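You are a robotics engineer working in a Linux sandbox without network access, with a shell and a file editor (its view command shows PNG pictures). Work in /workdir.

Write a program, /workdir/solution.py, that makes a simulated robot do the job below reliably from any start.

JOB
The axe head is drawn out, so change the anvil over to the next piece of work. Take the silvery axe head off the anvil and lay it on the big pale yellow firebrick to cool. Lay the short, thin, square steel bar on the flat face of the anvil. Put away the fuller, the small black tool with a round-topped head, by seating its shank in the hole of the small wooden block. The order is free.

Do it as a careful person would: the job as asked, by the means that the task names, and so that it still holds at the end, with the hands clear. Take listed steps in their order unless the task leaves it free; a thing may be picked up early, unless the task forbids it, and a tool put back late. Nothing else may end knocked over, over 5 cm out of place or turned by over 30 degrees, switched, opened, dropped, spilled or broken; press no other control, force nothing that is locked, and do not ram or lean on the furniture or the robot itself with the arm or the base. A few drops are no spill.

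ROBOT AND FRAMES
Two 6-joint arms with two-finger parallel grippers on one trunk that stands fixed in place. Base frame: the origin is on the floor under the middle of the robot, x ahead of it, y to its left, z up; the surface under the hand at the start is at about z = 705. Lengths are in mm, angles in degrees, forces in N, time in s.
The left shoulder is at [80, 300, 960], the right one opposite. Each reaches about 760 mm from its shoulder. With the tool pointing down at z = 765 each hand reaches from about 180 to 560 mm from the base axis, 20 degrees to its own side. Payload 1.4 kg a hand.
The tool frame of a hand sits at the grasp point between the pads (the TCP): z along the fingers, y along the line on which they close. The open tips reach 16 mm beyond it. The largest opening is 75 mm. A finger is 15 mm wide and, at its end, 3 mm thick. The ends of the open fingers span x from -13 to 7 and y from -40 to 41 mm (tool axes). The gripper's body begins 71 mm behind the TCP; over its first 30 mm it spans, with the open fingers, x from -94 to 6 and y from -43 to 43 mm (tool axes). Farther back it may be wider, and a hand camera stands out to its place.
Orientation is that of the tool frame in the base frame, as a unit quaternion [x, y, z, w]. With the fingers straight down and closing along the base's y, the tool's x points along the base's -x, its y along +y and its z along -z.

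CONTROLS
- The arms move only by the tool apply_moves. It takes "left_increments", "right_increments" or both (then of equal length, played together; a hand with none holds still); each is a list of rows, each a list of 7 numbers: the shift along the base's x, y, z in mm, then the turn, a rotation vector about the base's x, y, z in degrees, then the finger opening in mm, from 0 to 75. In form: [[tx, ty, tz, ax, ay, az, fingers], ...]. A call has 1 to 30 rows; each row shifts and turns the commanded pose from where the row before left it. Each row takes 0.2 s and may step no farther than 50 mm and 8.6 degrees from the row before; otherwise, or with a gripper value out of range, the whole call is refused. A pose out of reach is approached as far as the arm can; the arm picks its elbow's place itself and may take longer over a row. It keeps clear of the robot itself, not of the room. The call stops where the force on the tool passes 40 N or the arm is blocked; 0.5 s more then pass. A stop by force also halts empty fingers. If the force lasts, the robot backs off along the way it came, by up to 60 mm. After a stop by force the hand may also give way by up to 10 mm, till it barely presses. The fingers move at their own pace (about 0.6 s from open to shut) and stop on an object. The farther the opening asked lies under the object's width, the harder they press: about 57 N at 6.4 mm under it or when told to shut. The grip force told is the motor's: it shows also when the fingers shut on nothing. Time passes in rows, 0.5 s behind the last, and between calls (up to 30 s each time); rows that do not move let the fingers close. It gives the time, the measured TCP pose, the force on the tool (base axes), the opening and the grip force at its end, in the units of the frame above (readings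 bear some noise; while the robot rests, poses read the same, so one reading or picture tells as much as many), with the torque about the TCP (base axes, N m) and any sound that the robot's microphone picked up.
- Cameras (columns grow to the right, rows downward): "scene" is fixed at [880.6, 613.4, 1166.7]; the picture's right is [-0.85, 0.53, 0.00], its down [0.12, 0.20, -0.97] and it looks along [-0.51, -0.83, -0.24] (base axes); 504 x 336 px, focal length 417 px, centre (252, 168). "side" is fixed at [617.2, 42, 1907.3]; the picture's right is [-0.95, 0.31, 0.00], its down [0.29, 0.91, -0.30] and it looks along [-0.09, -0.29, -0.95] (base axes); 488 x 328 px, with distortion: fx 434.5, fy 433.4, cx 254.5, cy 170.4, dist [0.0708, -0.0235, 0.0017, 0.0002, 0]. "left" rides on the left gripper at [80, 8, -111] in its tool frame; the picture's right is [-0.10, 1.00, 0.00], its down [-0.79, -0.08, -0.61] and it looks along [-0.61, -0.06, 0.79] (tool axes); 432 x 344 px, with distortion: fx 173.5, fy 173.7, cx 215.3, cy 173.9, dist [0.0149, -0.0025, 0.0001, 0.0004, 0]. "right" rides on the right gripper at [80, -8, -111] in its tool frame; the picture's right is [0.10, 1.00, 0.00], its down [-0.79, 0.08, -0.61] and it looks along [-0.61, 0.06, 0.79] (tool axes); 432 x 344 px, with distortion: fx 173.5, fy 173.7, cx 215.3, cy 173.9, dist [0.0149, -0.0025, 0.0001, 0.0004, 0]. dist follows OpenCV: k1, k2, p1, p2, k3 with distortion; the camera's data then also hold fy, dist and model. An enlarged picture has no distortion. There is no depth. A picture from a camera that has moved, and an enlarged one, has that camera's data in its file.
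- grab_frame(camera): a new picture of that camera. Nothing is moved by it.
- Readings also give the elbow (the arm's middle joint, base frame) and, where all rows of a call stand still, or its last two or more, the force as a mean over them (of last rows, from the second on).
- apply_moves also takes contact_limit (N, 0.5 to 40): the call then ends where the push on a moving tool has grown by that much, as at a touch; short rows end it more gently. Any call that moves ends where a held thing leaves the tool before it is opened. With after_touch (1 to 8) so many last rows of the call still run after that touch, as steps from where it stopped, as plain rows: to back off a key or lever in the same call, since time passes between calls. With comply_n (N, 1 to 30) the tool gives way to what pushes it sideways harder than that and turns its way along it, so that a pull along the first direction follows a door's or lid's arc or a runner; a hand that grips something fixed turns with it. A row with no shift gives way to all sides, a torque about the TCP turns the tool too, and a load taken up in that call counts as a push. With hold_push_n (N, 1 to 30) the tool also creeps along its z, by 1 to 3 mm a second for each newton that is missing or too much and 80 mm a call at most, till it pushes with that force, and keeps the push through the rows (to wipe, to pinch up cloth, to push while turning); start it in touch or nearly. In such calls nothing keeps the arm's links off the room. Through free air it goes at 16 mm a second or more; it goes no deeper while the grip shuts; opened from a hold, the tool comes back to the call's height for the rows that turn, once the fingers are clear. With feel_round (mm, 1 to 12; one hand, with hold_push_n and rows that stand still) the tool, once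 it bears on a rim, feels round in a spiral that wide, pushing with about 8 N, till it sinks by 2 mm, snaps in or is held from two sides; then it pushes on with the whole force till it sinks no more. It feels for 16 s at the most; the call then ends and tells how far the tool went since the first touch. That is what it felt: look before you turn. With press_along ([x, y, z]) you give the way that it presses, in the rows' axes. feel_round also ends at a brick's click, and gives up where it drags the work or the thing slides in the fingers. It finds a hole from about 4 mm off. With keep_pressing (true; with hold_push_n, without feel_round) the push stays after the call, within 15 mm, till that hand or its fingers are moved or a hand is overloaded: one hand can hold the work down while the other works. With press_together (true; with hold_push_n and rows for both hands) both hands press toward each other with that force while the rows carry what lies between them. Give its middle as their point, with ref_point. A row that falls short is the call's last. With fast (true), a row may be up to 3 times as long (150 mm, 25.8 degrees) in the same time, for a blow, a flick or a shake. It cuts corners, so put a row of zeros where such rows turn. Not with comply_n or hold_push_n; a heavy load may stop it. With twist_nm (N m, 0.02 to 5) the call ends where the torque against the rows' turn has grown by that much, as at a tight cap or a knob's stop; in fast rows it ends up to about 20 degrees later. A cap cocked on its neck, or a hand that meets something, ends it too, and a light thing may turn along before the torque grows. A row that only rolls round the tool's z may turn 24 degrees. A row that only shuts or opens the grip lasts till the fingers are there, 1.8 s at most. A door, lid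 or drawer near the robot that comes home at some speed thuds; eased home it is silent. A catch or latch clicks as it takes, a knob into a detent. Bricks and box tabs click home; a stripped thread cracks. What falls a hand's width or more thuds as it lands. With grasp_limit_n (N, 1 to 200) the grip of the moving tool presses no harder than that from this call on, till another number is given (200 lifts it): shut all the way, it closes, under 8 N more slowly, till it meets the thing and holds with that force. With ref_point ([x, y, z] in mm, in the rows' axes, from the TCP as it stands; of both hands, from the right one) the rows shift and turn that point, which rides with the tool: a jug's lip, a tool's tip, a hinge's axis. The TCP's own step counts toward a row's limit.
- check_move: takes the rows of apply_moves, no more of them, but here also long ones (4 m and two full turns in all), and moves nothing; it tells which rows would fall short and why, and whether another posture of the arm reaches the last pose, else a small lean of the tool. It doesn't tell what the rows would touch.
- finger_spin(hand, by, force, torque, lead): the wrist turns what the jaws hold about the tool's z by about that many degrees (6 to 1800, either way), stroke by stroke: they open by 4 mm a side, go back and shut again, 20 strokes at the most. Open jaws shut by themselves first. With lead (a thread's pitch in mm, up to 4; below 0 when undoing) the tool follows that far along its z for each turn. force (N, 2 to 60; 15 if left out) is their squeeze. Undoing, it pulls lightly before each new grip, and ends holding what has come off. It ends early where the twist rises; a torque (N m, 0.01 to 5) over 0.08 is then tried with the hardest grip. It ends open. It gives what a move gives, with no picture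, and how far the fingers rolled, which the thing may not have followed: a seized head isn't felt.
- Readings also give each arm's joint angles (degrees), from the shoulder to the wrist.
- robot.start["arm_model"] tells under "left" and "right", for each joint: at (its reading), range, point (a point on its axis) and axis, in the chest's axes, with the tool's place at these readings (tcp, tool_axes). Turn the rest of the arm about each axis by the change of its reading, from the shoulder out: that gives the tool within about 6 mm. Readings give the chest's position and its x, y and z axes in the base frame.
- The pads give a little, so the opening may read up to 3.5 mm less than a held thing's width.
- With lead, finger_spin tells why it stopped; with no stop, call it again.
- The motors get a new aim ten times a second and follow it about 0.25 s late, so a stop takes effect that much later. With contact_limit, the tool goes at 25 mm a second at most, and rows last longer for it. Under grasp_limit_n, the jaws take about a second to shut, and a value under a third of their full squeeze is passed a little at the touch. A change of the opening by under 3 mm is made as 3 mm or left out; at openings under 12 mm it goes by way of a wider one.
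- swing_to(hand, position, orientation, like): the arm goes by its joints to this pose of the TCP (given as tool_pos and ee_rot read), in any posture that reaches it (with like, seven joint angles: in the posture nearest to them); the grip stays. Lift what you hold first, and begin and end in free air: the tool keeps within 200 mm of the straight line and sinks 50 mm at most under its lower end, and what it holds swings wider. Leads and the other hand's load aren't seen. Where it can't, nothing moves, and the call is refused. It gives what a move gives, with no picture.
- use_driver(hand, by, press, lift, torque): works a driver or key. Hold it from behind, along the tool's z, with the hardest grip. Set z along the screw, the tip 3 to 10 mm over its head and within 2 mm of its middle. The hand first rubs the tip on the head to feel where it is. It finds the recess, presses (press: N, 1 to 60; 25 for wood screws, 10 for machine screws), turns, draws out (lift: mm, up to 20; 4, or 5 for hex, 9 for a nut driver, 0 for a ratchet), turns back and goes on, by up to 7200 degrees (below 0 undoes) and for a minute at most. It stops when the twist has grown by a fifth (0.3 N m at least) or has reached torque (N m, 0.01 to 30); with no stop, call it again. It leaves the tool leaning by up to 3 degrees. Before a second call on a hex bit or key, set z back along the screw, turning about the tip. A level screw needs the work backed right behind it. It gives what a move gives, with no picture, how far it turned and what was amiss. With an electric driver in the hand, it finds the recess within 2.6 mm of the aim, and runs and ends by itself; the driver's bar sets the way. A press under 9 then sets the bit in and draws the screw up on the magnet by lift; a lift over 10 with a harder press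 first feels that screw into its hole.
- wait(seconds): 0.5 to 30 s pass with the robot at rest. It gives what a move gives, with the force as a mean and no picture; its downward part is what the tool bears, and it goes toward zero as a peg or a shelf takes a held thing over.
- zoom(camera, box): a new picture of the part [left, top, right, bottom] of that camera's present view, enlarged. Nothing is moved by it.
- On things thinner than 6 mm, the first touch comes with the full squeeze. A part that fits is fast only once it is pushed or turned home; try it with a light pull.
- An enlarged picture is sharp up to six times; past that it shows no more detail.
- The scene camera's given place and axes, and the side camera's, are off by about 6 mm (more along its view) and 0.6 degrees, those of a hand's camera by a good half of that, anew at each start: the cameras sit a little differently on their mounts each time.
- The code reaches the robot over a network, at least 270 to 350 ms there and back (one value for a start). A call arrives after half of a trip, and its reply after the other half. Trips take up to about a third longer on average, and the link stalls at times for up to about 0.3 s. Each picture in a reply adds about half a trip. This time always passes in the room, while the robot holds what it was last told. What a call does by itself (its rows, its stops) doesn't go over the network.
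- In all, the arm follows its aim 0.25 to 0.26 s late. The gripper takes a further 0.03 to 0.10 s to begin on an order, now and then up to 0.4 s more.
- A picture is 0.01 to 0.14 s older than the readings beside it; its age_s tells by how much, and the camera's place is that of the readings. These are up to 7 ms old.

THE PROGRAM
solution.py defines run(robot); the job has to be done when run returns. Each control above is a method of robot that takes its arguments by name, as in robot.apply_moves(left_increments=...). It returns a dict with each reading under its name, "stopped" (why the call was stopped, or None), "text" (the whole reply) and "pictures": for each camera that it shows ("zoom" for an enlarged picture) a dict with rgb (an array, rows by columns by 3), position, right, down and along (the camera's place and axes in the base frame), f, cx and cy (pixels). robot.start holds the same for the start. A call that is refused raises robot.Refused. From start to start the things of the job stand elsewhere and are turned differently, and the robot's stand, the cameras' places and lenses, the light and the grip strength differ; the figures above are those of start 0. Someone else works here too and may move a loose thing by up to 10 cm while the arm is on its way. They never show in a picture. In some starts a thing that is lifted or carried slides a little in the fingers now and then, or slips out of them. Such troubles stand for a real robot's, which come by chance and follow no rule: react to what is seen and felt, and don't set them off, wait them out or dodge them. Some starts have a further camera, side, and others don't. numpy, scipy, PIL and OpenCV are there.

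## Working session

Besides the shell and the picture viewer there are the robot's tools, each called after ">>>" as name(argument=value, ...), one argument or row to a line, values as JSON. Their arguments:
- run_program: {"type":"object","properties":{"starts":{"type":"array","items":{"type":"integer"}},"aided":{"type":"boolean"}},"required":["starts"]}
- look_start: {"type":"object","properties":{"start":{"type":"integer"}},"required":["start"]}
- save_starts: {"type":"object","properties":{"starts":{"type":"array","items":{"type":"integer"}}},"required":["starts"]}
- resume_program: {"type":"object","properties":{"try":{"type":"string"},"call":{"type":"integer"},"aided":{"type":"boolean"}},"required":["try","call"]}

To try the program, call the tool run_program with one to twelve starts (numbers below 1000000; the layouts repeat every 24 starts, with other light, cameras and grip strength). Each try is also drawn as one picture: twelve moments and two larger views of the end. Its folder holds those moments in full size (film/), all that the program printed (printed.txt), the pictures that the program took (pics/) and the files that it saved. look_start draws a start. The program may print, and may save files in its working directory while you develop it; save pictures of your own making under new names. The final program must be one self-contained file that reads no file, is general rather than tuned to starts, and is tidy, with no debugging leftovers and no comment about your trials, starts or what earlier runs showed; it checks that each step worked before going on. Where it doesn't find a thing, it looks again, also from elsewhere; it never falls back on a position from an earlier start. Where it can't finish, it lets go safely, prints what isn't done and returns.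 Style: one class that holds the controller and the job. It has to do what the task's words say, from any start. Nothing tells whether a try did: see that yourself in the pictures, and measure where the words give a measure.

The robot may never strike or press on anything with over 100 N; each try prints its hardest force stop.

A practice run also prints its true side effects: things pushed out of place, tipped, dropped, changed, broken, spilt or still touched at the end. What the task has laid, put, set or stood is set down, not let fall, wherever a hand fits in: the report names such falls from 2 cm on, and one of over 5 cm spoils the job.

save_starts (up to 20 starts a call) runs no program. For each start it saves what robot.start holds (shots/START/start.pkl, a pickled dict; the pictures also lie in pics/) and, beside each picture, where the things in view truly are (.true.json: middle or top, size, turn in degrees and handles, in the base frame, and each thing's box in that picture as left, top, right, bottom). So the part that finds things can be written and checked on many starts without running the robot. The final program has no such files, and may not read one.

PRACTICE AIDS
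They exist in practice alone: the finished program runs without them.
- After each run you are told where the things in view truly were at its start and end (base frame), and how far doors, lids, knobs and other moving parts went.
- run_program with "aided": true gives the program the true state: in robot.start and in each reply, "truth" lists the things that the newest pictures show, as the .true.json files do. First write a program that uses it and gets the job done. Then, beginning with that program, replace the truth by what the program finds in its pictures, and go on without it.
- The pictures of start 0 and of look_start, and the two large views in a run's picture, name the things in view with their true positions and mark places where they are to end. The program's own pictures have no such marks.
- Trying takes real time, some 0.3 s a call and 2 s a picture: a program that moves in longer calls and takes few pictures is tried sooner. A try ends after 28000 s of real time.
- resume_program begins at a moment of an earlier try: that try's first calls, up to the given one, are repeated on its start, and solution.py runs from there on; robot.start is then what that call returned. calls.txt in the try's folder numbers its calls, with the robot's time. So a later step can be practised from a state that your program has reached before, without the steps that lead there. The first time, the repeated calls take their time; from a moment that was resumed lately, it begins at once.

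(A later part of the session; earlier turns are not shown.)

View /workdir/pics/a.png

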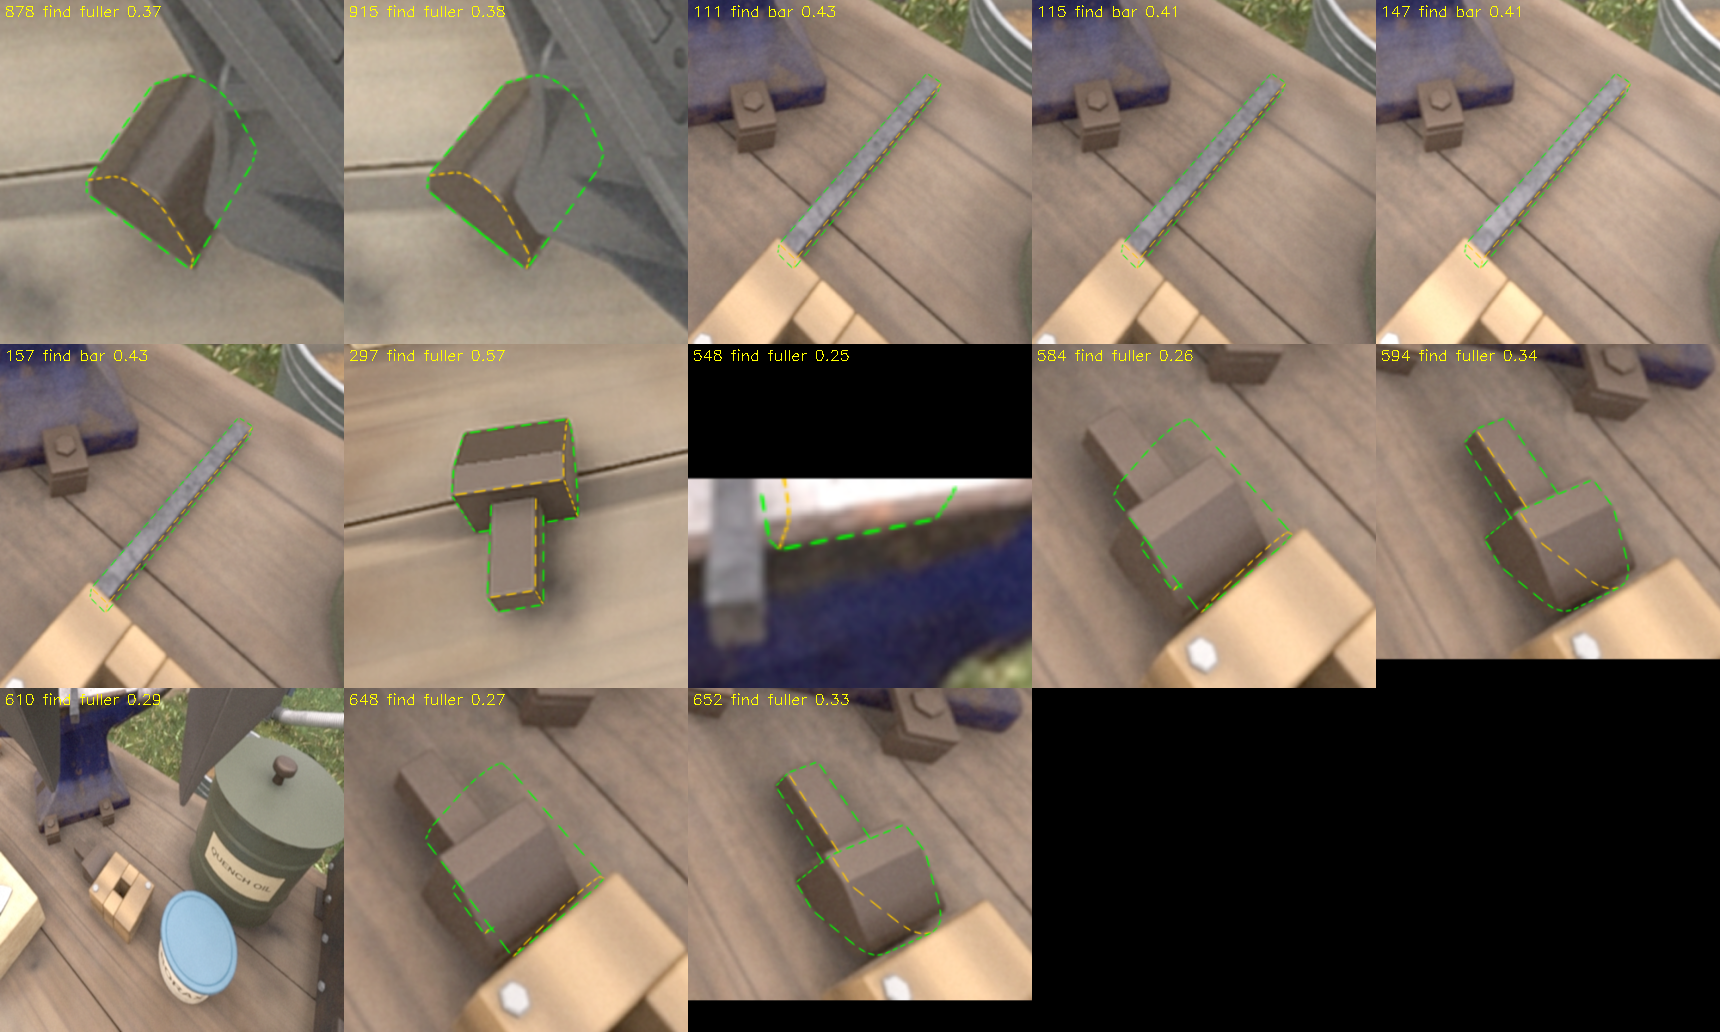

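```bash
cd /workdir; wc -l src/*.py dev.py; cat src/g_job.py
```

```text
  182 src/a_kin.py
  188 src/b_cal.py
   82 src/c_fit.py
   96 src/d_things.py
  115 src/e_find.py
   90 src/f_plan.py
  605 src/g_job.py
   39 dev.py
 1397 total


# ---------------------------------------------------------------- the controller and the job

class AnvilChange:
    def __init__(self, robot):
        self.robot = robot
        self.arms = [arm_from(robot.start, hand) for hand in ("right", "left")]
        self.note(robot.start)
        for arm in self.arms:
            arm.error, arm.stations, arm.survey = ERROR_GUESS.copy(), [], []
            arm.pairs, arm.links = np.zeros((0, 2, 3)), np.zeros((0, 2), int)
            arm.actual, arm.aim, arm.opening, arm.load, arm.thing = corrected(arm), arm.read, 75.0, 0.0, None
            arm.picture = robot.start["pictures"][arm.name]
            arm.mount = inverse(arm.read) @ reported_camera(arm.picture)
            arm.bench, arm.parked, arm.adrift = None, True, False
        self.things = {name: Record(name=name, shape=shape, frame=None, touched=False, misses=[]) for name, shape in KINDS.items()}
        self.brick, self.block, self.anvil, self.tub, self.tin, self.axe, self.bar, self.fuller = self.things.values()
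        self.unknown, self.checked = None, False

    def others(self, thing=None):
        """The things that rest in known places, but for one."""
        return [t for t in self.things.values() if t is not thing and t.frame is not None]

    # ------------------------------------------------------------ moving

    def note(self, reply):
        for arm in self.arms:
            arm.q = np.array(reply[arm.name + "_joint angles"])[JOINTS]
            arm.read = forward(arm, arm.q)[0]
            arm.gap = reply[arm.name + "_finger_gap"]

    def joints(self, arm):
        """The joint angles as they are, for the calibrated arm."""
        return arm.q + sag(arm, arm.q, arm.load)

    def tool(self, arm):
        return forward(arm.actual, self.joints(arm))[0]

    def send(self, arm, aims, rest=1, **options):
        """Play commanded poses, one to a row, and rest; tells whether they ran to the end."""
        rows = []
        for aim in aims:
            for step in between(arm.aim, aim, 48, 8.4):
                rows.append([*(step - arm.aim)[:3, 3], *turn_between(arm.aim, step), arm.opening])
                arm.aim = step
        rows = np.array(rows + [[0] * 6 + [arm.opening]] * rest, float).tolist()
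        for first in range(0, len(rows), 30):
            reply = self.robot.apply_moves(**{arm.name + "_increments": rows[first:first + 30]}, **options)
            self.note(reply)
            if reply["stopped"] or "out of reach" in reply["text"]:
                arm.aim, arm.adrift = arm.read, True
                if "robot's body" in reply["text"]:
                    self.robot.apply_moves(**{arm.name + "_increments": [[8, 0, 8, 0, 0, 0, arm.opening]] * 3})
                    arm.aim = pose((24, 0, 24)) @ arm.aim
                self.note(self.robot.wait(seconds=1))
                return False
        return True

    def follow(self, arm, knots, pace, shake=False, load=None):
        """Move through joint angles at about a pace (mm a row), easing in and out.

        The commands make up for the load, which may change on the way.  A small shake that dies
        away at the end frees the joints from their friction.
        """
        knots = np.array([self.joints(arm), *knots])
        marks = np.cumsum([0, *np.linalg.norm(np.diff(knots, axis=0) * JOINT_LEVER, axis=1) + 1e-6])
        count = int(marks[-1] / pace * 1.4) + (2 if load is None else 6)
        swing = np.concatenate([np.full(count, 1.9), np.linspace(2.3, 0.3, 15), [0]]) if shake else np.zeros(count)
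        share = (1 - np.cos(np.pi * np.minimum(np.arange(1, len(swing) + 1) / count, 1))) / 2
        path = np.column_stack([np.interp(share * marks[-1], marks, joint) for joint in knots.T])
        loads = np.interp(share, (0, 1), (arm.load, arm.load if load is None else load))
        droop = JOINT_GIVE * (gravity_torques(arm, path, loads) - gravity_torques(arm, path, 0.0))
        path += np.outer(swing * (-1) ** np.arange(len(swing)), FRICTION_LAG) - droop - sag(arm, path, loads)
        arm.load = loads[-1]
        return self.send(arm, forward(arm, np.clip(path, *(arm.limits + [0.5, -0.5]).T))[0])

    def line(self, arm, start, goal):
        return joints_for(arm, between(start, goal, 10, 3))

    def slide(self, arm, goal, pace=8.0, **options):
        return self.follow(arm, self.line(arm, self.tool(arm), goal), pace, **options)

    def settle(self, arm, goal, within):
        """Bring the tool to a pose in free air; tells whether it got there without touching anything.

        What the tool still misses the pose by is put down to the command.
        """
        goal = forward(arm.actual, joints_for(arm, goal[None])[0])[0]
        for _ in range(5):
            if not self.slide(arm, goal, shake=True):
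                return False
            miss = np.concatenate([(self.tool(arm) - goal)[:3, 3], turn_between(goal, self.tool(arm))])
            self.say("   miss", arm.adrift, miss)
            if np.linalg.norm(miss[:3]) > TOUCH and not arm.adrift:
                arm.adrift = True
                return False
            arm.aim, arm.adrift = nudged(arm.aim, np.clip(miss, -20, 20) * (0.9 if arm.adrift else 0.7)), False
            if np.linalg.norm(miss / [1, 1, 1, 2, 2, 2]) < within:
                break
        return True

    def extent(self, arm, tools):
        """Points that span the hand, and what it holds, at tool poses."""
        points = hand_points(arm, tools, max(arm.gap, arm.opening), arm.gap)
        if arm.thing:
            held = arm.thing.shape.middles[::3]
            points = np.concatenate([points, placed(tools[:, None] @ arm.held, held)], axis=1)
        return points

    def leeway(self, arm, tools):
        points = self.extent(arm, tools)
        return np.minimum(room_at(self.others(), points), clearance(self.unknown, points)).min(1)

    def side_step(self, arm):
        """The nearest pose at the tool's height from which it can rise without catching on anything."""
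        points, rooms = self.extent(arm, self.tool(arm)[None])[0], []
        steps = sorted(grid((-60, -60), (61, 61), 15).reshape(-1, 3), key=np.linalg.norm)
        for step in steps:
            way = np.array([step / 2 + 10 * Z, *(step + np.outer(range(10, 260, 12), Z))])
            rooms.append(room_at(self.others(), points + way[:, None]).min())
            if rooms[-1] > 8:
                break
        return pose(steps[np.argmax(rooms)]) @ self.tool(arm)

    def travel(self, arm, goal):
        """Go to a pose by the lowest way that clears everything: up, across and down."""
        for other in self.arms:
            if other is not arm and not other.parked:
                self.park(other)
        aside, arm.parked, ways = self.side_step(arm), False, []
        if np.abs(aside - self.tool(arm)).max() > 1:
            self.say("   side step", (aside - self.tool(arm))[:3, 3])
            self.slide(arm, pose(10 * Z) @ aside, shake=True)
        for level in BENCH_Z + np.arange(60 if self.unknown is not None else 310, 361, 25):
            up, over = (pose(max(level - p[2, 3], 0) * Z) @ p for p in (aside, goal))
            cruise = np.linspace(*joints_for(arm, np.array([up, over])), 25)
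            ways.append((np.inf if self.unknown is None else self.leeway(arm, forward(arm.actual, cruise)[0]).min(), up, cruise, over))
            if ways[-1][0] > 30:
                break
        _, up, cruise, over = max(ways, key=lambda way: way[0])
        if arm.adrift and not (self.slide(arm, up, 20) and self.settle(arm, up, 4)):
            return False
        knots = [*self.line(arm, self.tool(arm), up), *cruise, *self.line(arm, over, goal)]
        return self.follow(arm, knots, 25 if arm.thing else 40)

    def perch(self, arm, heading, radius, height, lean, roll=0):
        """A pose high over the bench; heading and roll count toward the robot's middle."""
        inward = -np.sign(arm.base[1])
        place = arm.base * (X + Y) + turned(spin(Z, heading * inward), radius * X) + (BENCH_Z + height) * Z
        return hand_pose(place, heading * inward, lean, roll * inward)

    def park(self, arm):
        self.travel(arm, self.perch(arm, -15, 300, 350, 10))
        arm.parked = True

    def fingers(self, arm, opening):
        arm.opening = opening
        self.send(arm, [], rest=4)

    # ------------------------------------------------------------ looking

    def camera(self, arm, mount):
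        return self.tool(arm) @ mount @ pose(arm.error[12:15], arm.error[15:])

    def carried(self, arm):
        """The pose of the held thing."""
        return self.tool(arm) @ arm.held

    def look(self, arm, at=None, width=None):
        """A view from the arm at rest, enlarged to show a width around a place if one is given."""
        for _ in range(4):
            if at is None:
                reply = self.robot.grab_frame(camera=arm.name)
            else:
                wide = view_from(arm.picture, self.camera(arm, arm.mount))
                size = np.array(wide.rgb.shape[1::-1])
                half = size / 2 * np.clip(width * wide.f / max(placed(inverse(wide.pose), at)[2], 50) / size[1], 1 / 6, 1)
                middle = np.clip(project(wide, at), half, size - half)
                reply = self.robot.zoom(camera=arm.name, box=[int(v) for v in (*(middle - half), *(middle + half))])
            picture, = reply["pictures"].values()
            if np.linalg.norm(placed(arm.read, arm.mount[:3, 3]) - picture["position"]) < 1.5:
                break
            self.note(self.robot.wait(seconds=0.6))
        mount = inverse(arm.read) @ reported_camera(picture)
        view = view_from(picture, self.camera(arm, mount))
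        view.clear = view.past_hand = clear_of(view, hand_solids(arm.gap), self.tool(arm))
        if arm.thing:
            view.clear = view.clear * clear_of(view, arm.thing.shape.body, self.carried(arm))
        view.bench, view.q, view.mount, view.load = arm.bench, arm.q, mount, arm.load
        return view

    def link(self, arm, view, gate):
        """Add a view to those that calibrate the arm."""
        view.rays, view.marks = find_features(view)
        view.slack = np.zeros(6)
        for index, other in enumerate(arm.stations):
            pairs = match_features(other, view, gate)
            arm.pairs = np.concatenate([arm.pairs, pairs])
            arm.links = np.concatenate([arm.links, np.tile([index, len(arm.stations)], (len(pairs), 1))])
        arm.stations.append(view)
        return view

    def survey(self, arm):
        """Look over the bench from above, and calibrate the arm on what is seen."""
        arm.survey = []
        for stand in SURVEY:
            self.travel(arm, self.perch(arm, *stand))
            arm.survey.append(self.link(arm, self.look(arm), 0.1 if arm.bench is None else 0.02))
        calibrate(arm, (0.04, 0.02, 0.01, 0.006, 0.004, 0.003, 0.002, 0.002, 0.0015, 0.0015))
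        arm.bench = bench_tone(arm.survey)
        for view in arm.survey:
            view.bench = arm.bench

    def inspect(self, arm, place, width):
        """Enlarged views of a place from two sides."""
        if not arm.survey:
            self.survey(arm)
        bearing = angle_about(Z, X, place - arm.base) * -np.sign(arm.base[1])
        for side in (-9, 9):
            stands = np.array([self.perch(arm, np.clip(bearing + side, -35, 70), *stand)
                               for stand in product(range(280, 500, 25), (270, 320), range(0, 60, 5))])
            local = placed(inverse(stands @ arm.mount), place)
            costs = np.abs(local[:, 1] / np.maximum(local[:, 2], 1) + 0.35) + np.abs(np.linalg.norm(local, axis=1) - 300) / 400
            costs += 9 * (joint_margins(arm, stands)[0].min(1) < 4) + 9 * (self.leeway(arm, stands) < 45)
            self.travel(arm, stands[costs.argmin()])
            view = self.link(arm, self.look(arm, place, width), 0.015)
            calibrate(arm, (0.004, 0.002, 0.0015))
            yield view

    # ------------------------------------------------------------ finding

    def in_reach(self, points):
        distance = np.min([np.linalg.norm(points - arm.base, axis=-1) for arm in self.arms], axis=0)
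        return (distance < 760) & (np.linalg.norm(points[..., :2], axis=-1) > 200)

    def floors(self, thing, near):
        """Where a thing may rest, around a place or anywhere in reach: level grids, their masks and its rests there."""
        points = grid(MAP_LOW, MAP_HIGH, 4.0) if near is None else grid(near - 240, near + 240, 4.0)
        allowed = self.in_reach(points + BENCH_Z * Z) & (near is None or np.linalg.norm((points - near)[..., :2], axis=-1) < 170)
        floors = []
        if thing.touched or thing is not self.axe or near is not None:
            floors.append((points + (BENCH_Z + thing.shape.level) * Z, allowed, thing.shape.rests, []))
        for stand in (self.brick, self.anvil) if thing.touched else ():
            top = placed(stand.frame, stand.shape.middle + stand.shape.size[2] / 2 * Z)
            outside = np.abs(placed(inverse(stand.frame), points) - stand.shape.middle) - stand.shape.size / 2
            floors.append((points + top[2] * Z, allowed & (outside[..., :2].max(-1) < 30), thing.shape.rests, []))
        if thing is self.axe:  # it has the anvil's colour, and its eye may hang over the edge
            places = [(placed(self.anvil.frame, (x, y, 0)), 0) for x in range(-160, 90, 55) for y in (-25, 25)]
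            floors.append((points + places[0][0][2] * Z, allowed, [pose(-thing.shape.middle * (X + Y))], places))
        floors = [(points, allowed & (room_at(self.others(thing), points + 6 * Z) > 0), *more) for points, allowed, *more in floors]
        return [floor for floor in floors if floor[1].any()]

    def sightings(self, thing, views, near=None):
        """Fits of a thing to some views, the best first."""
        fits = search(thing.shape, views, self.floors(thing, near), self.others(thing), 4)
        if near is not None and thing.frame is not None:
            fits.append(best_fit(thing.shape, [(thing.frame, 1.05)], views, shifts_within(12), RESTING, self.others(thing)))
        for fit in fits:
            fit.middle = placed(fit.frame, thing.shape.middle)
            if thing is self.axe and fit.middle[2] > BENCH_Z + 150 and abs(fit.frame[:3, 0] @ self.anvil.frame[:3, 0]) > 0.9:
                fit.score *= 0.7  # the anvil's own edges look like an axe head that lies along it
        fits = [fit for fit in fits if self.in_reach(fit.middle) and room_at(self.others(thing), fit.middle[None])[0] > -6]
        return sorted(fits, key=lambda fit: np.linalg.norm(fit.middle - views[0].pose[:3, 3]) / 5000 - fit.score)

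    def guesses(self, thing, arms):
        """Places to look for a thing: where it was, then where the surveys show something like it."""
< truncated lines 278-339 >
...---------------------------------------- planning

    def goals(self, thing):
        """The poses in which a thing may be let go for good, and what each costs."""
        if thing is self.axe:
            top = self.brick.frame @ pose(self.brick.shape.size[2] * Z)
            goals = [(top @ spin(Z, yaw + end) @ pose(along * X) @ rest, abs(yaw) / 15 + abs(along) / 25)
                     for end, yaw, along, rest in product((0, 180), range(-20, 21, 10), (-24, -12, 0, 12, 24), thing.shape.rests)]
        elif thing is self.bar:
            goals = [(self.anvil.frame @ pose(across * Y + (6 + 38 * np.tan(np.radians(abs(tilt)))) * Z, yaw * Z) @ spin(Y, tilt),
                      (tilt / 7) ** 2 / 2 + abs(across) / 12)
                     for yaw, tilt, across in product(range(0, 360, 10), range(-15, 16, 3), (-10, 0, 10))]
        else:
            goals = [(self.block.frame @ pose((BLOCK_TOP - SHANK + short) * Z, yaw * Z), short / 8)
                     for yaw, short in product(range(0, 360, 90), (0, 4, 8, 12))]
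        return map(np.array, zip(*goals))

    def stops(self, thing):
        """Poses on free spots of the bench where a thing may be laid down for a new grip, and their costs."""
        points = grid(MAP_LOW, MAP_HIGH, MAP_STEP, BENCH_Z)
        free = (room_at(self.others(thing), points + 10 * Z) > 8) & (self.unknown < BENCH_Z + 12)
        room = np.minimum(ndimage.distance_transform_edt(free) * MAP_STEP, 80 + thing.shape.size[0] / 2)
        spots = [points.reshape(-1, 3)[np.argmax(4 * room - np.linalg.norm(points - [x, y, BENCH_Z], axis=-1))]
                 for x, y in ((400, 0), (380, -150))]
        rests = thing.shape.rests[:4]
        stops = [(pose(spot, yaw * Z) @ rest @ spin(Z, flip), 2.0 * (thing is self.fuller and i == 0))
                 for spot, yaw, (i, rest), flip in product(spots, range(0, 360, 30), enumerate(rests), (0, 180))]
        return map(np.array, zip(*stops))

    def goal_costs(self, arm, thing, grasps):
        """The goals, and what each costs with each grasp; the fuller's shank has to be seen well from above."""
        goals, extras = self.goals(thing)
        extras[room_at(self.others(thing), placed(goals, thing.shape.middle)) < -2] = np.inf
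        costs = extras[:, None] + self.strain(arm, thing, goals[:, None] @ grasps)
        if thing is self.fuller:
            elevation = np.degrees(np.arcsin(unit(placed(grasps, arm.mount[:3, 3]))[:, 2]))
            costs += np.minimum(((elevation - 48) / 20) ** 2, 6)
        return goals, costs

    def strain(self, arm, thing, tools):
        return awkwardness(arm, tools, thing.shape, self.others(thing), self.unknown)

    def plan(self, thing):
        """The arm and grasp of the cheapest way to a goal, and what the way on from each stop costs."""
        shape, (stops, extras) = thing.shape, self.stops(thing)
        effort = REGRASP + shape.costs + np.array([[0 if arm.survey else 2] for arm in self.arms])
        approaches = shape.skews[:, None] @ shape.grasps
        tools = thing.frame @ approaches
        picks = effort[:, None] + shape.skew_costs[:, None] + [self.strain(arm, thing, tools) for arm in self.arms]
        for arm, missed in thing.misses:
            apart = np.linalg.norm(turn_between(missed, tools), axis=-1) + np.linalg.norm((tools - missed)[..., :3, 3], axis=-1) / 2
            picks[int(arm is self.arms[1])] += 3 * np.exp(-(apart / 20) ** 2)
        direct = best = np.array([self.goal_costs(arm, thing, shape.grasps)[1].min(0) for arm in self.arms])
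        onward = np.full(len(stops), np.inf)
        if (picks + direct[:, None]).min() > 2 * REGRASP + 2:
            via = np.array([self.strain(arm, thing, stops[:, None] @ shape.grasps) for arm in self.arms])
            for _ in range(3):
                onward = extras + (via + (effort + best)[:, None]).min((0, 2))
                best = np.minimum(direct, (via + onward[:, None]).min(1))
        costs = picks + best[:, None]
        if np.isinf(costs.min()):
            return None
        hand, skew, grasp = np.unravel_index(costs.argmin(), costs.shape)
        return Record(arm=self.arms[hand], approach=approaches[skew, grasp], grasp=shape.grasps[grasp], width=shape.widths[grasp],
                      cost=costs.min(),
                      stops=stops, onward=np.minimum(onward, 50 + extras))

    def destination(self, step, aside):
        """The cheapest pose in which the held thing can be let go, and whether that is a goal or a stop."""
        arm, grasp = step.arm, inverse(step.arm.held)
        goals, costs = self.goal_costs(arm, arm.thing, grasp[None])
        frames = np.concatenate([goals, step.stops])
        costs = np.concatenate([costs[:, 0] + 100 * aside, step.onward + self.strain(arm, arm.thing, step.stops @ grasp)])
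        costs += np.linalg.norm(turn_between(self.carried(arm), frames), axis=1) / 90
        costs += np.linalg.norm((self.carried(arm) - frames)[:, :2, 3], axis=1) / 400
        self.report("goal", arm.thing, Record(frame=frames[costs.argmin()], score=costs.min()), [])
        return frames[costs.argmin()], costs.argmin() < len(goals)

    # ------------------------------------------------------------ handling

    def let_go(self, arm, opening):
        """Open the fingers without a jerk and draw them back."""
        arm.thing, arm.load = None, 0.0
        self.slide(arm, self.tool(arm))
        self.fingers(arm, opening)
        self.slide(arm, backed_off(self.tool(arm)), 10)

    def reach_for(self, thing, step, trusted):
        """Bring the open fingers round a thing that close looks show, or that is trusted to be there."""
        arm, width = step.arm, thing.shape.size.max() + 70
        if not arm.survey:
            self.survey(arm)
        arm.opening, stand_off = thing.shape.opening, backed_off(thing.frame @ step.approach)
        if not (self.travel(arm, stand_off) and self.settle(arm, stand_off, 4)):
            return False
        if not (self.recognise(thing, self.look(arm, middle_of(thing), width), 12) or trusted):
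            return False
        tool, thing.touched = thing.frame @ step.approach, True
        self.slide(arm, tool @ pose(-22 * Z))
        self.slide(arm, pose(-6 * (thing is self.bar) * Z) @ tool, shake=True)
        self.say("   arrive", (self.tool(arm) - tool)[:3, 3])
        arrived = np.linalg.norm((self.tool(arm) - tool)[:3, 3]) < TOUCH
        if not (arrived and (self.recognise(thing, self.look(arm, middle_of(thing), 1.3 * width), 4) or trusted)):
            self.let_go(arm, arm.opening)
            return False
        if thing is self.bar:  # narrowed fingers get further down on a thin thing
            self.fingers(arm, 24)
            self.slide(arm, pose(-7 * Z) @ tool, shake=True)
        return True

    def pick(self, thing, step):
        """Grasp and lift the thing between the fingers."""
        arm = step.arm
        self.report("grasp", thing, Record(frame=self.tool(arm) @ inverse(step.approach), score=0), [])
        arm.held = inverse(step.grasp)
        arm.held[[0, 2], 3] = (inverse(self.tool(arm)) @ thing.frame)[[0, 2], 3]
        self.fingers(arm, 0)
        if abs(arm.gap - step.width) > 0.3 * step.width + 2:
            return self.let_go(arm, thing.shape.opening)
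        arm.thing, thing.frame = thing, None
        self.slide(arm, self.tool(arm), load=thing.shape.kg)
        self.slide(arm, pose(LIFT * Z) @ self.tool(arm), 6)

    def below(self, arm):
        """The pose in which the held thing would come to rest straight below the hand."""
        frames = pose(np.outer(range(0, -500, -4), Z)) @ self.carried(arm)
        return frames[np.argmax(room_at(self.others(), placed(frames[:, None], arm.thing.shape.middles)).min(1) < 2)]

    def holds(self, arm):
        """Whether the thing is still in the hand; one that has slipped out is thought to lie below it."""
        if arm.thing and arm.gap < 4:
            arm.thing.frame = self.below(arm)
            self.let_go(arm, arm.thing.shape.opening)
        return arm.thing is not None

    def release(self, arm):
        """Give the held thing's weight to what it rests on, and let it go."""
        if self.holds(arm):
            self.slide(arm, pose(-6 * Z) @ self.tool(arm), 3, load=0.0)
            arm.thing.frame = self.carried(arm)
            self.report("laid", arm.thing, Record(frame=arm.thing.frame, score=0), [])
            self.let_go(arm, arm.thing.shape.opening)

    def carry(self, arm, frame, within=None):
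        """Bring the held thing to a pose in free air; tells whether it got there."""
        goal = frame @ inverse(arm.held)
        return self.travel(arm, goal) and (within is None or self.settle(arm, goal, within)) and arm.gap >= 4

    def put(self, step):
        """Set the held thing down at a goal, or else at a stop, and let it go."""
        arm, thing = step.arm, step.arm.thing
        stand = {"axe": self.brick, "fuller": self.block}.get(thing.name)
        for attempt in range(7):
            if not self.holds(arm):
                return
            self.refit_held(arm)
            goal, final = self.destination(step, attempt > 3)
            if not self.carry(arm, pose(OVERLOOK * Z) @ goal):
                continue
            if final and stand and not self.recognise(stand, self.look(arm, middle_of(stand), stand.shape.size[0] + 90), 12):
                self.find(stand, [arm])
                if attempt < 2:
                    continue
            self.refit_held(arm)
            goal, final = self.destination(step, attempt > 3)
            if (self.seat if final and thing is self.fuller else self.lay)(arm, goal):
                return self.release(arm)

    def lay(self, arm, goal):
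        """Lower the held thing till the arm is felt to stay behind; tells whether it rests."""
        if self.carry(arm, pose(22 * Z) @ goal, 3):
            for depth in range(8, 60, 8):
                aim = pose(-depth * Z) @ goal @ inverse(arm.held)
                moved = self.slide(arm, aim, 3, shake=True)
                self.say("   lag", depth, (self.tool(arm) - aim)[:3, 3])
                if not moved or (self.tool(arm) - aim)[2, 3] > 4:
                    return True
        return False

    def sight_shank(self, arm):
        """Where the end of the fuller's shank is seen to be, from the mouth of the block's hole."""
        view = self.look(arm, placed(self.block.frame, (BLOCK_TOP + 10) * Z), 130)
        self.refit_held(arm, view)
        view.clear = view.past_hand * clear_of(view, self.fuller.shape.body, self.carried(arm))
        self.recognise(self.block, view, 4)
        return self.carried(arm)[:3, 3] - placed(self.block.frame, BLOCK_TOP * Z)

    def seat(self, arm, goal):
        """Line the shank up with the hole by sight and lower it in; tells whether it went in.

        Pressed on the rim, the shank slides outward from the shoulder, so it comes down a little short of the hole.
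        """
        seated = inverse(self.block.frame) @ goal
        outward = unit((goal[:3, 3] - arm.base) * (X + Y))
        axes = np.array([outward, np.cross(Z, outward), Z])

        def tool_for(end):
            return pose(end @ axes + (BLOCK_TOP - seated[2, 3]) * Z) @ self.block.frame @ seated @ inverse(arm.held)

        if not self.carry(arm, tool_for([-4, 0, 13]) @ arm.held, 3):
            return False
        for short, aside in ((4, 0), (6, 0), (4, 1.6), (4, -1.6), (7, 3.2), (7, -3.2)):
            for _ in range(4):
                end = axes @ self.sight_shank(arm)
                self.say("   end", end)
                if (np.abs(end - [-short, aside, 5]) < [1.6, 0.8, 3.5]).all():
                    break
                if not self.settle(arm, tool_for([-short, aside, 6]), 0.8):
                    return False
            if not self.slide(arm, tool_for([-2, aside, -14]), 1.5, shake=True):
                return False
            self.say("   depth", axes @ (self.tool(arm) - tool_for([0, 0, 0]))[:3, 3])
            if self.tool(arm)[2, 3] < tool_for([0, 0, -7])[2, 3]:
                self.slide(arm, tool_for([0, 0, seated[2, 3] - BLOCK_TOP]), 4, shake=True)
                self.say("   seated", axes @ (self.tool(arm) - tool_for([0, 0, 0]))[:3, 3])
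                return True
            self.slide(arm, pose(12 * Z) @ self.tool(arm), 4)
        return False

    # ------------------------------------------------------------ the job

    def in_place(self, thing):
        if thing is self.fuller:
            seat = placed(inverse(self.block.frame), thing.frame[:3, 3]) - (BLOCK_TOP - SHANK) * Z
            return np.abs(seat).max() < 9 and thing.frame[2, 2] > 0.98
        stand, leeway = (self.brick, (45, 25)) if thing is self.axe else (self.anvil, (55, 22))
        local = placed(inverse(stand.frame), middle_of(thing))
        return (np.abs(local[:2]) < leeway).all() and 0 < local[2] - stand.shape.corners[:, 2].max() < 25

    def shift(self, thing):
        """Bring a thing to its place; tells whether it is seen there."""
        before = None
        for _ in range(12):
            if thing is self.axe and thing.touched:
                self.find(self.brick, self.arms)
            if not self.find(thing, self.arms):
                return False
            if self.in_place(thing):
                return True
            step = self.plan(thing)
            if step is None:
                return False
            self.report("plan " + step.arm.name, thing, Record(frame=thing.frame @ step.approach, score=step.cost, change=step.approach @ inverse(step.grasp)), [])
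            trusted, before = before is not None and np.linalg.norm(middle_of(thing) - before) < 10, middle_of(thing)
            tool, self.checked = thing.frame @ step.approach, False
            if self.reach_for(thing, step, trusted):
                self.pick(thing, step)
            if self.holds(step.arm):
                self.put(step)
                self.empty(step.arm)
            else:
                thing.misses.append((step.arm, tool))
        return False

    def empty(self, arm):
        """Set down, where it is, whatever the hand still holds."""
        if self.holds(arm):
            self.lay(arm, self.below(arm))
            self.release(arm)

    def run(self):
        """Go through the three things until a round finds nothing more to handle."""
        undone = work = [self.axe, self.bar, self.fuller]
        try:
            for _ in range(3 if self.find_stands() else 0):
                self.checked = True
                undone = [thing for thing in work if not self.shift(thing)]
                if self.checked:
                    break
        except self.robot.Refused as refusal:
            print("The robot refused a call:", refusal)
        for arm in self.arms:
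            self.empty(arm)
            if not arm.parked:
                self.park(arm)
        for thing in undone:
            print(f"Not done: {thing.shape.task}.")
```

```bash
cd /workdir; sed -n 272,342p src/g_job.py
```

```text
                self.survey(arm)
            if afresh or arm.survey and not thing.touched:
                yield from (fit.middle for fit in self.sightings(thing, arm.survey)[:3] if fit.score > 0.6 * SURE)

    def find(self, thing, arms):
        """Look closely for a thing with any of some arms; tells whether it was found."""
        best = Record(score=0)
        for place in self.guesses(thing, arms):
            arm = min(arms, key=lambda arm: np.linalg.norm(place - arm.base) + 300 * (not arm.survey) + 100 * arm.parked)
            views = list(self.inspect(arm, place, 330))
            fits = self.sightings(thing, views, place)
            for fit in fits[:2]: self.report("find", thing, fit, views)
            best = max([best, *fits], key=lambda fit: fit.score)
            if best.score > SURE + 0.04:
                break
        if best.score < SURE - 0.04:
            return False
        sunk = -room_at(self.others(thing), placed(best.frame, thing.shape.corners)).min()
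        thing.frame = pose(np.clip(sunk, 0, 10) * Z) @ best.frame
        return True

    def find_stands(self):
        """Survey till the brick, the block and the anvil are found, and map the bench."""
        stands = (self.brick, self.block, self.anvil)
        for arm in self.arms * 2:
            self.survey(arm)
            for thing in self.things.values():
                if thing.frame is None and (thing in stands or all(t.frame is not None for t in stands)):
                    fits = self.sightings(thing, arm.survey)
                    for fit in fits[:1]: self.report("survey", thing, fit, arm.survey)
                    if fits and fits[0].score > SURE * (1 if thing in stands else 0.75):
                        thing.frame = fits[0].frame
            if all(t.frame is not None for t in stands):
                self.unknown = carve([view for arm in self.arms for view in arm.survey], self.others())
                return True
        return False

    def recognise(self, thing, view, reach):
        """Fit a thing to a close view, within a reach of where it is thought to be; tells whether it is there."""
        spread = np.array([reach, reach, reach, 0.3, 0.3, reach]) / 3
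        fit = best_fit(thing.shape, [(thing.frame, 1)], [view], shifts_across(view, reach), spread, self.others(thing))
        self.report("recognise", thing, fit, [view])
        if fit.score > SURE:
            thing.frame = fit.frame
        return fit.score > SURE

    def refit_held(self, arm, view=None):
        """Measure how the thing sits in the fingers."""
        shape = arm.thing.shape
        view = view or self.look(arm, placed(self.carried(arm), shape.middle), shape.size.max() + 60)
        in_hand = Record(**{**vars(view), "pose": inverse(self.tool(arm)) @ view.pose, "clear": view.past_hand})
        guesses = [(spin(Y, turn) @ arm.held, 1 - abs(turn) / 300) for turn in range(-80, 81, 8)]
        fit = best_fit(shape, guesses, [in_hand], shifts_across(in_hand, 12) * (X + Z), IN_HAND)
        self.report("held", arm.thing, Record(frame=self.tool(arm) @ fit.frame, score=fit.score, change=fit.frame @ inverse(arm.held)), [view])
        if fit.score > SURE:
            arm.held = fit.frame

    # ------------------------------------------------------------ planning

    def goals(self, thing):
        """The poses in which a thing may be let go for good, and what each costs."""
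        if thing is self.axe:
            top = self.brick.frame @ pose(self.brick.shape.size[2] * Z)
            goals = [(top @ spin(Z, yaw + end) @ pose(along * X) @ rest, abs(yaw) / 15 + abs(along) / 25)
                     for end, yaw, along, rest in product((0, 180), range(-20, 21, 10), (-24, -12, 0, 12, 24), thing.shape.rests)]
        elif thing is self.bar:
            goals = [(self.anvil.frame @ pose(across * Y + (6 + 38 * np.tan(np.radians(abs(tilt)))) * Z, yaw * Z) @ spin(Y, tilt),
                      (tilt / 7) ** 2 / 2 + abs(across) / 12)
                     for yaw, tilt, across in product(range(0, 360, 10), range(-15, 16, 3), (-10, 0, 10))]
        else:
            goals = [(self.block.frame @ pose((BLOCK_TOP - SHANK + short) * Z, yaw * Z), short / 8)
```

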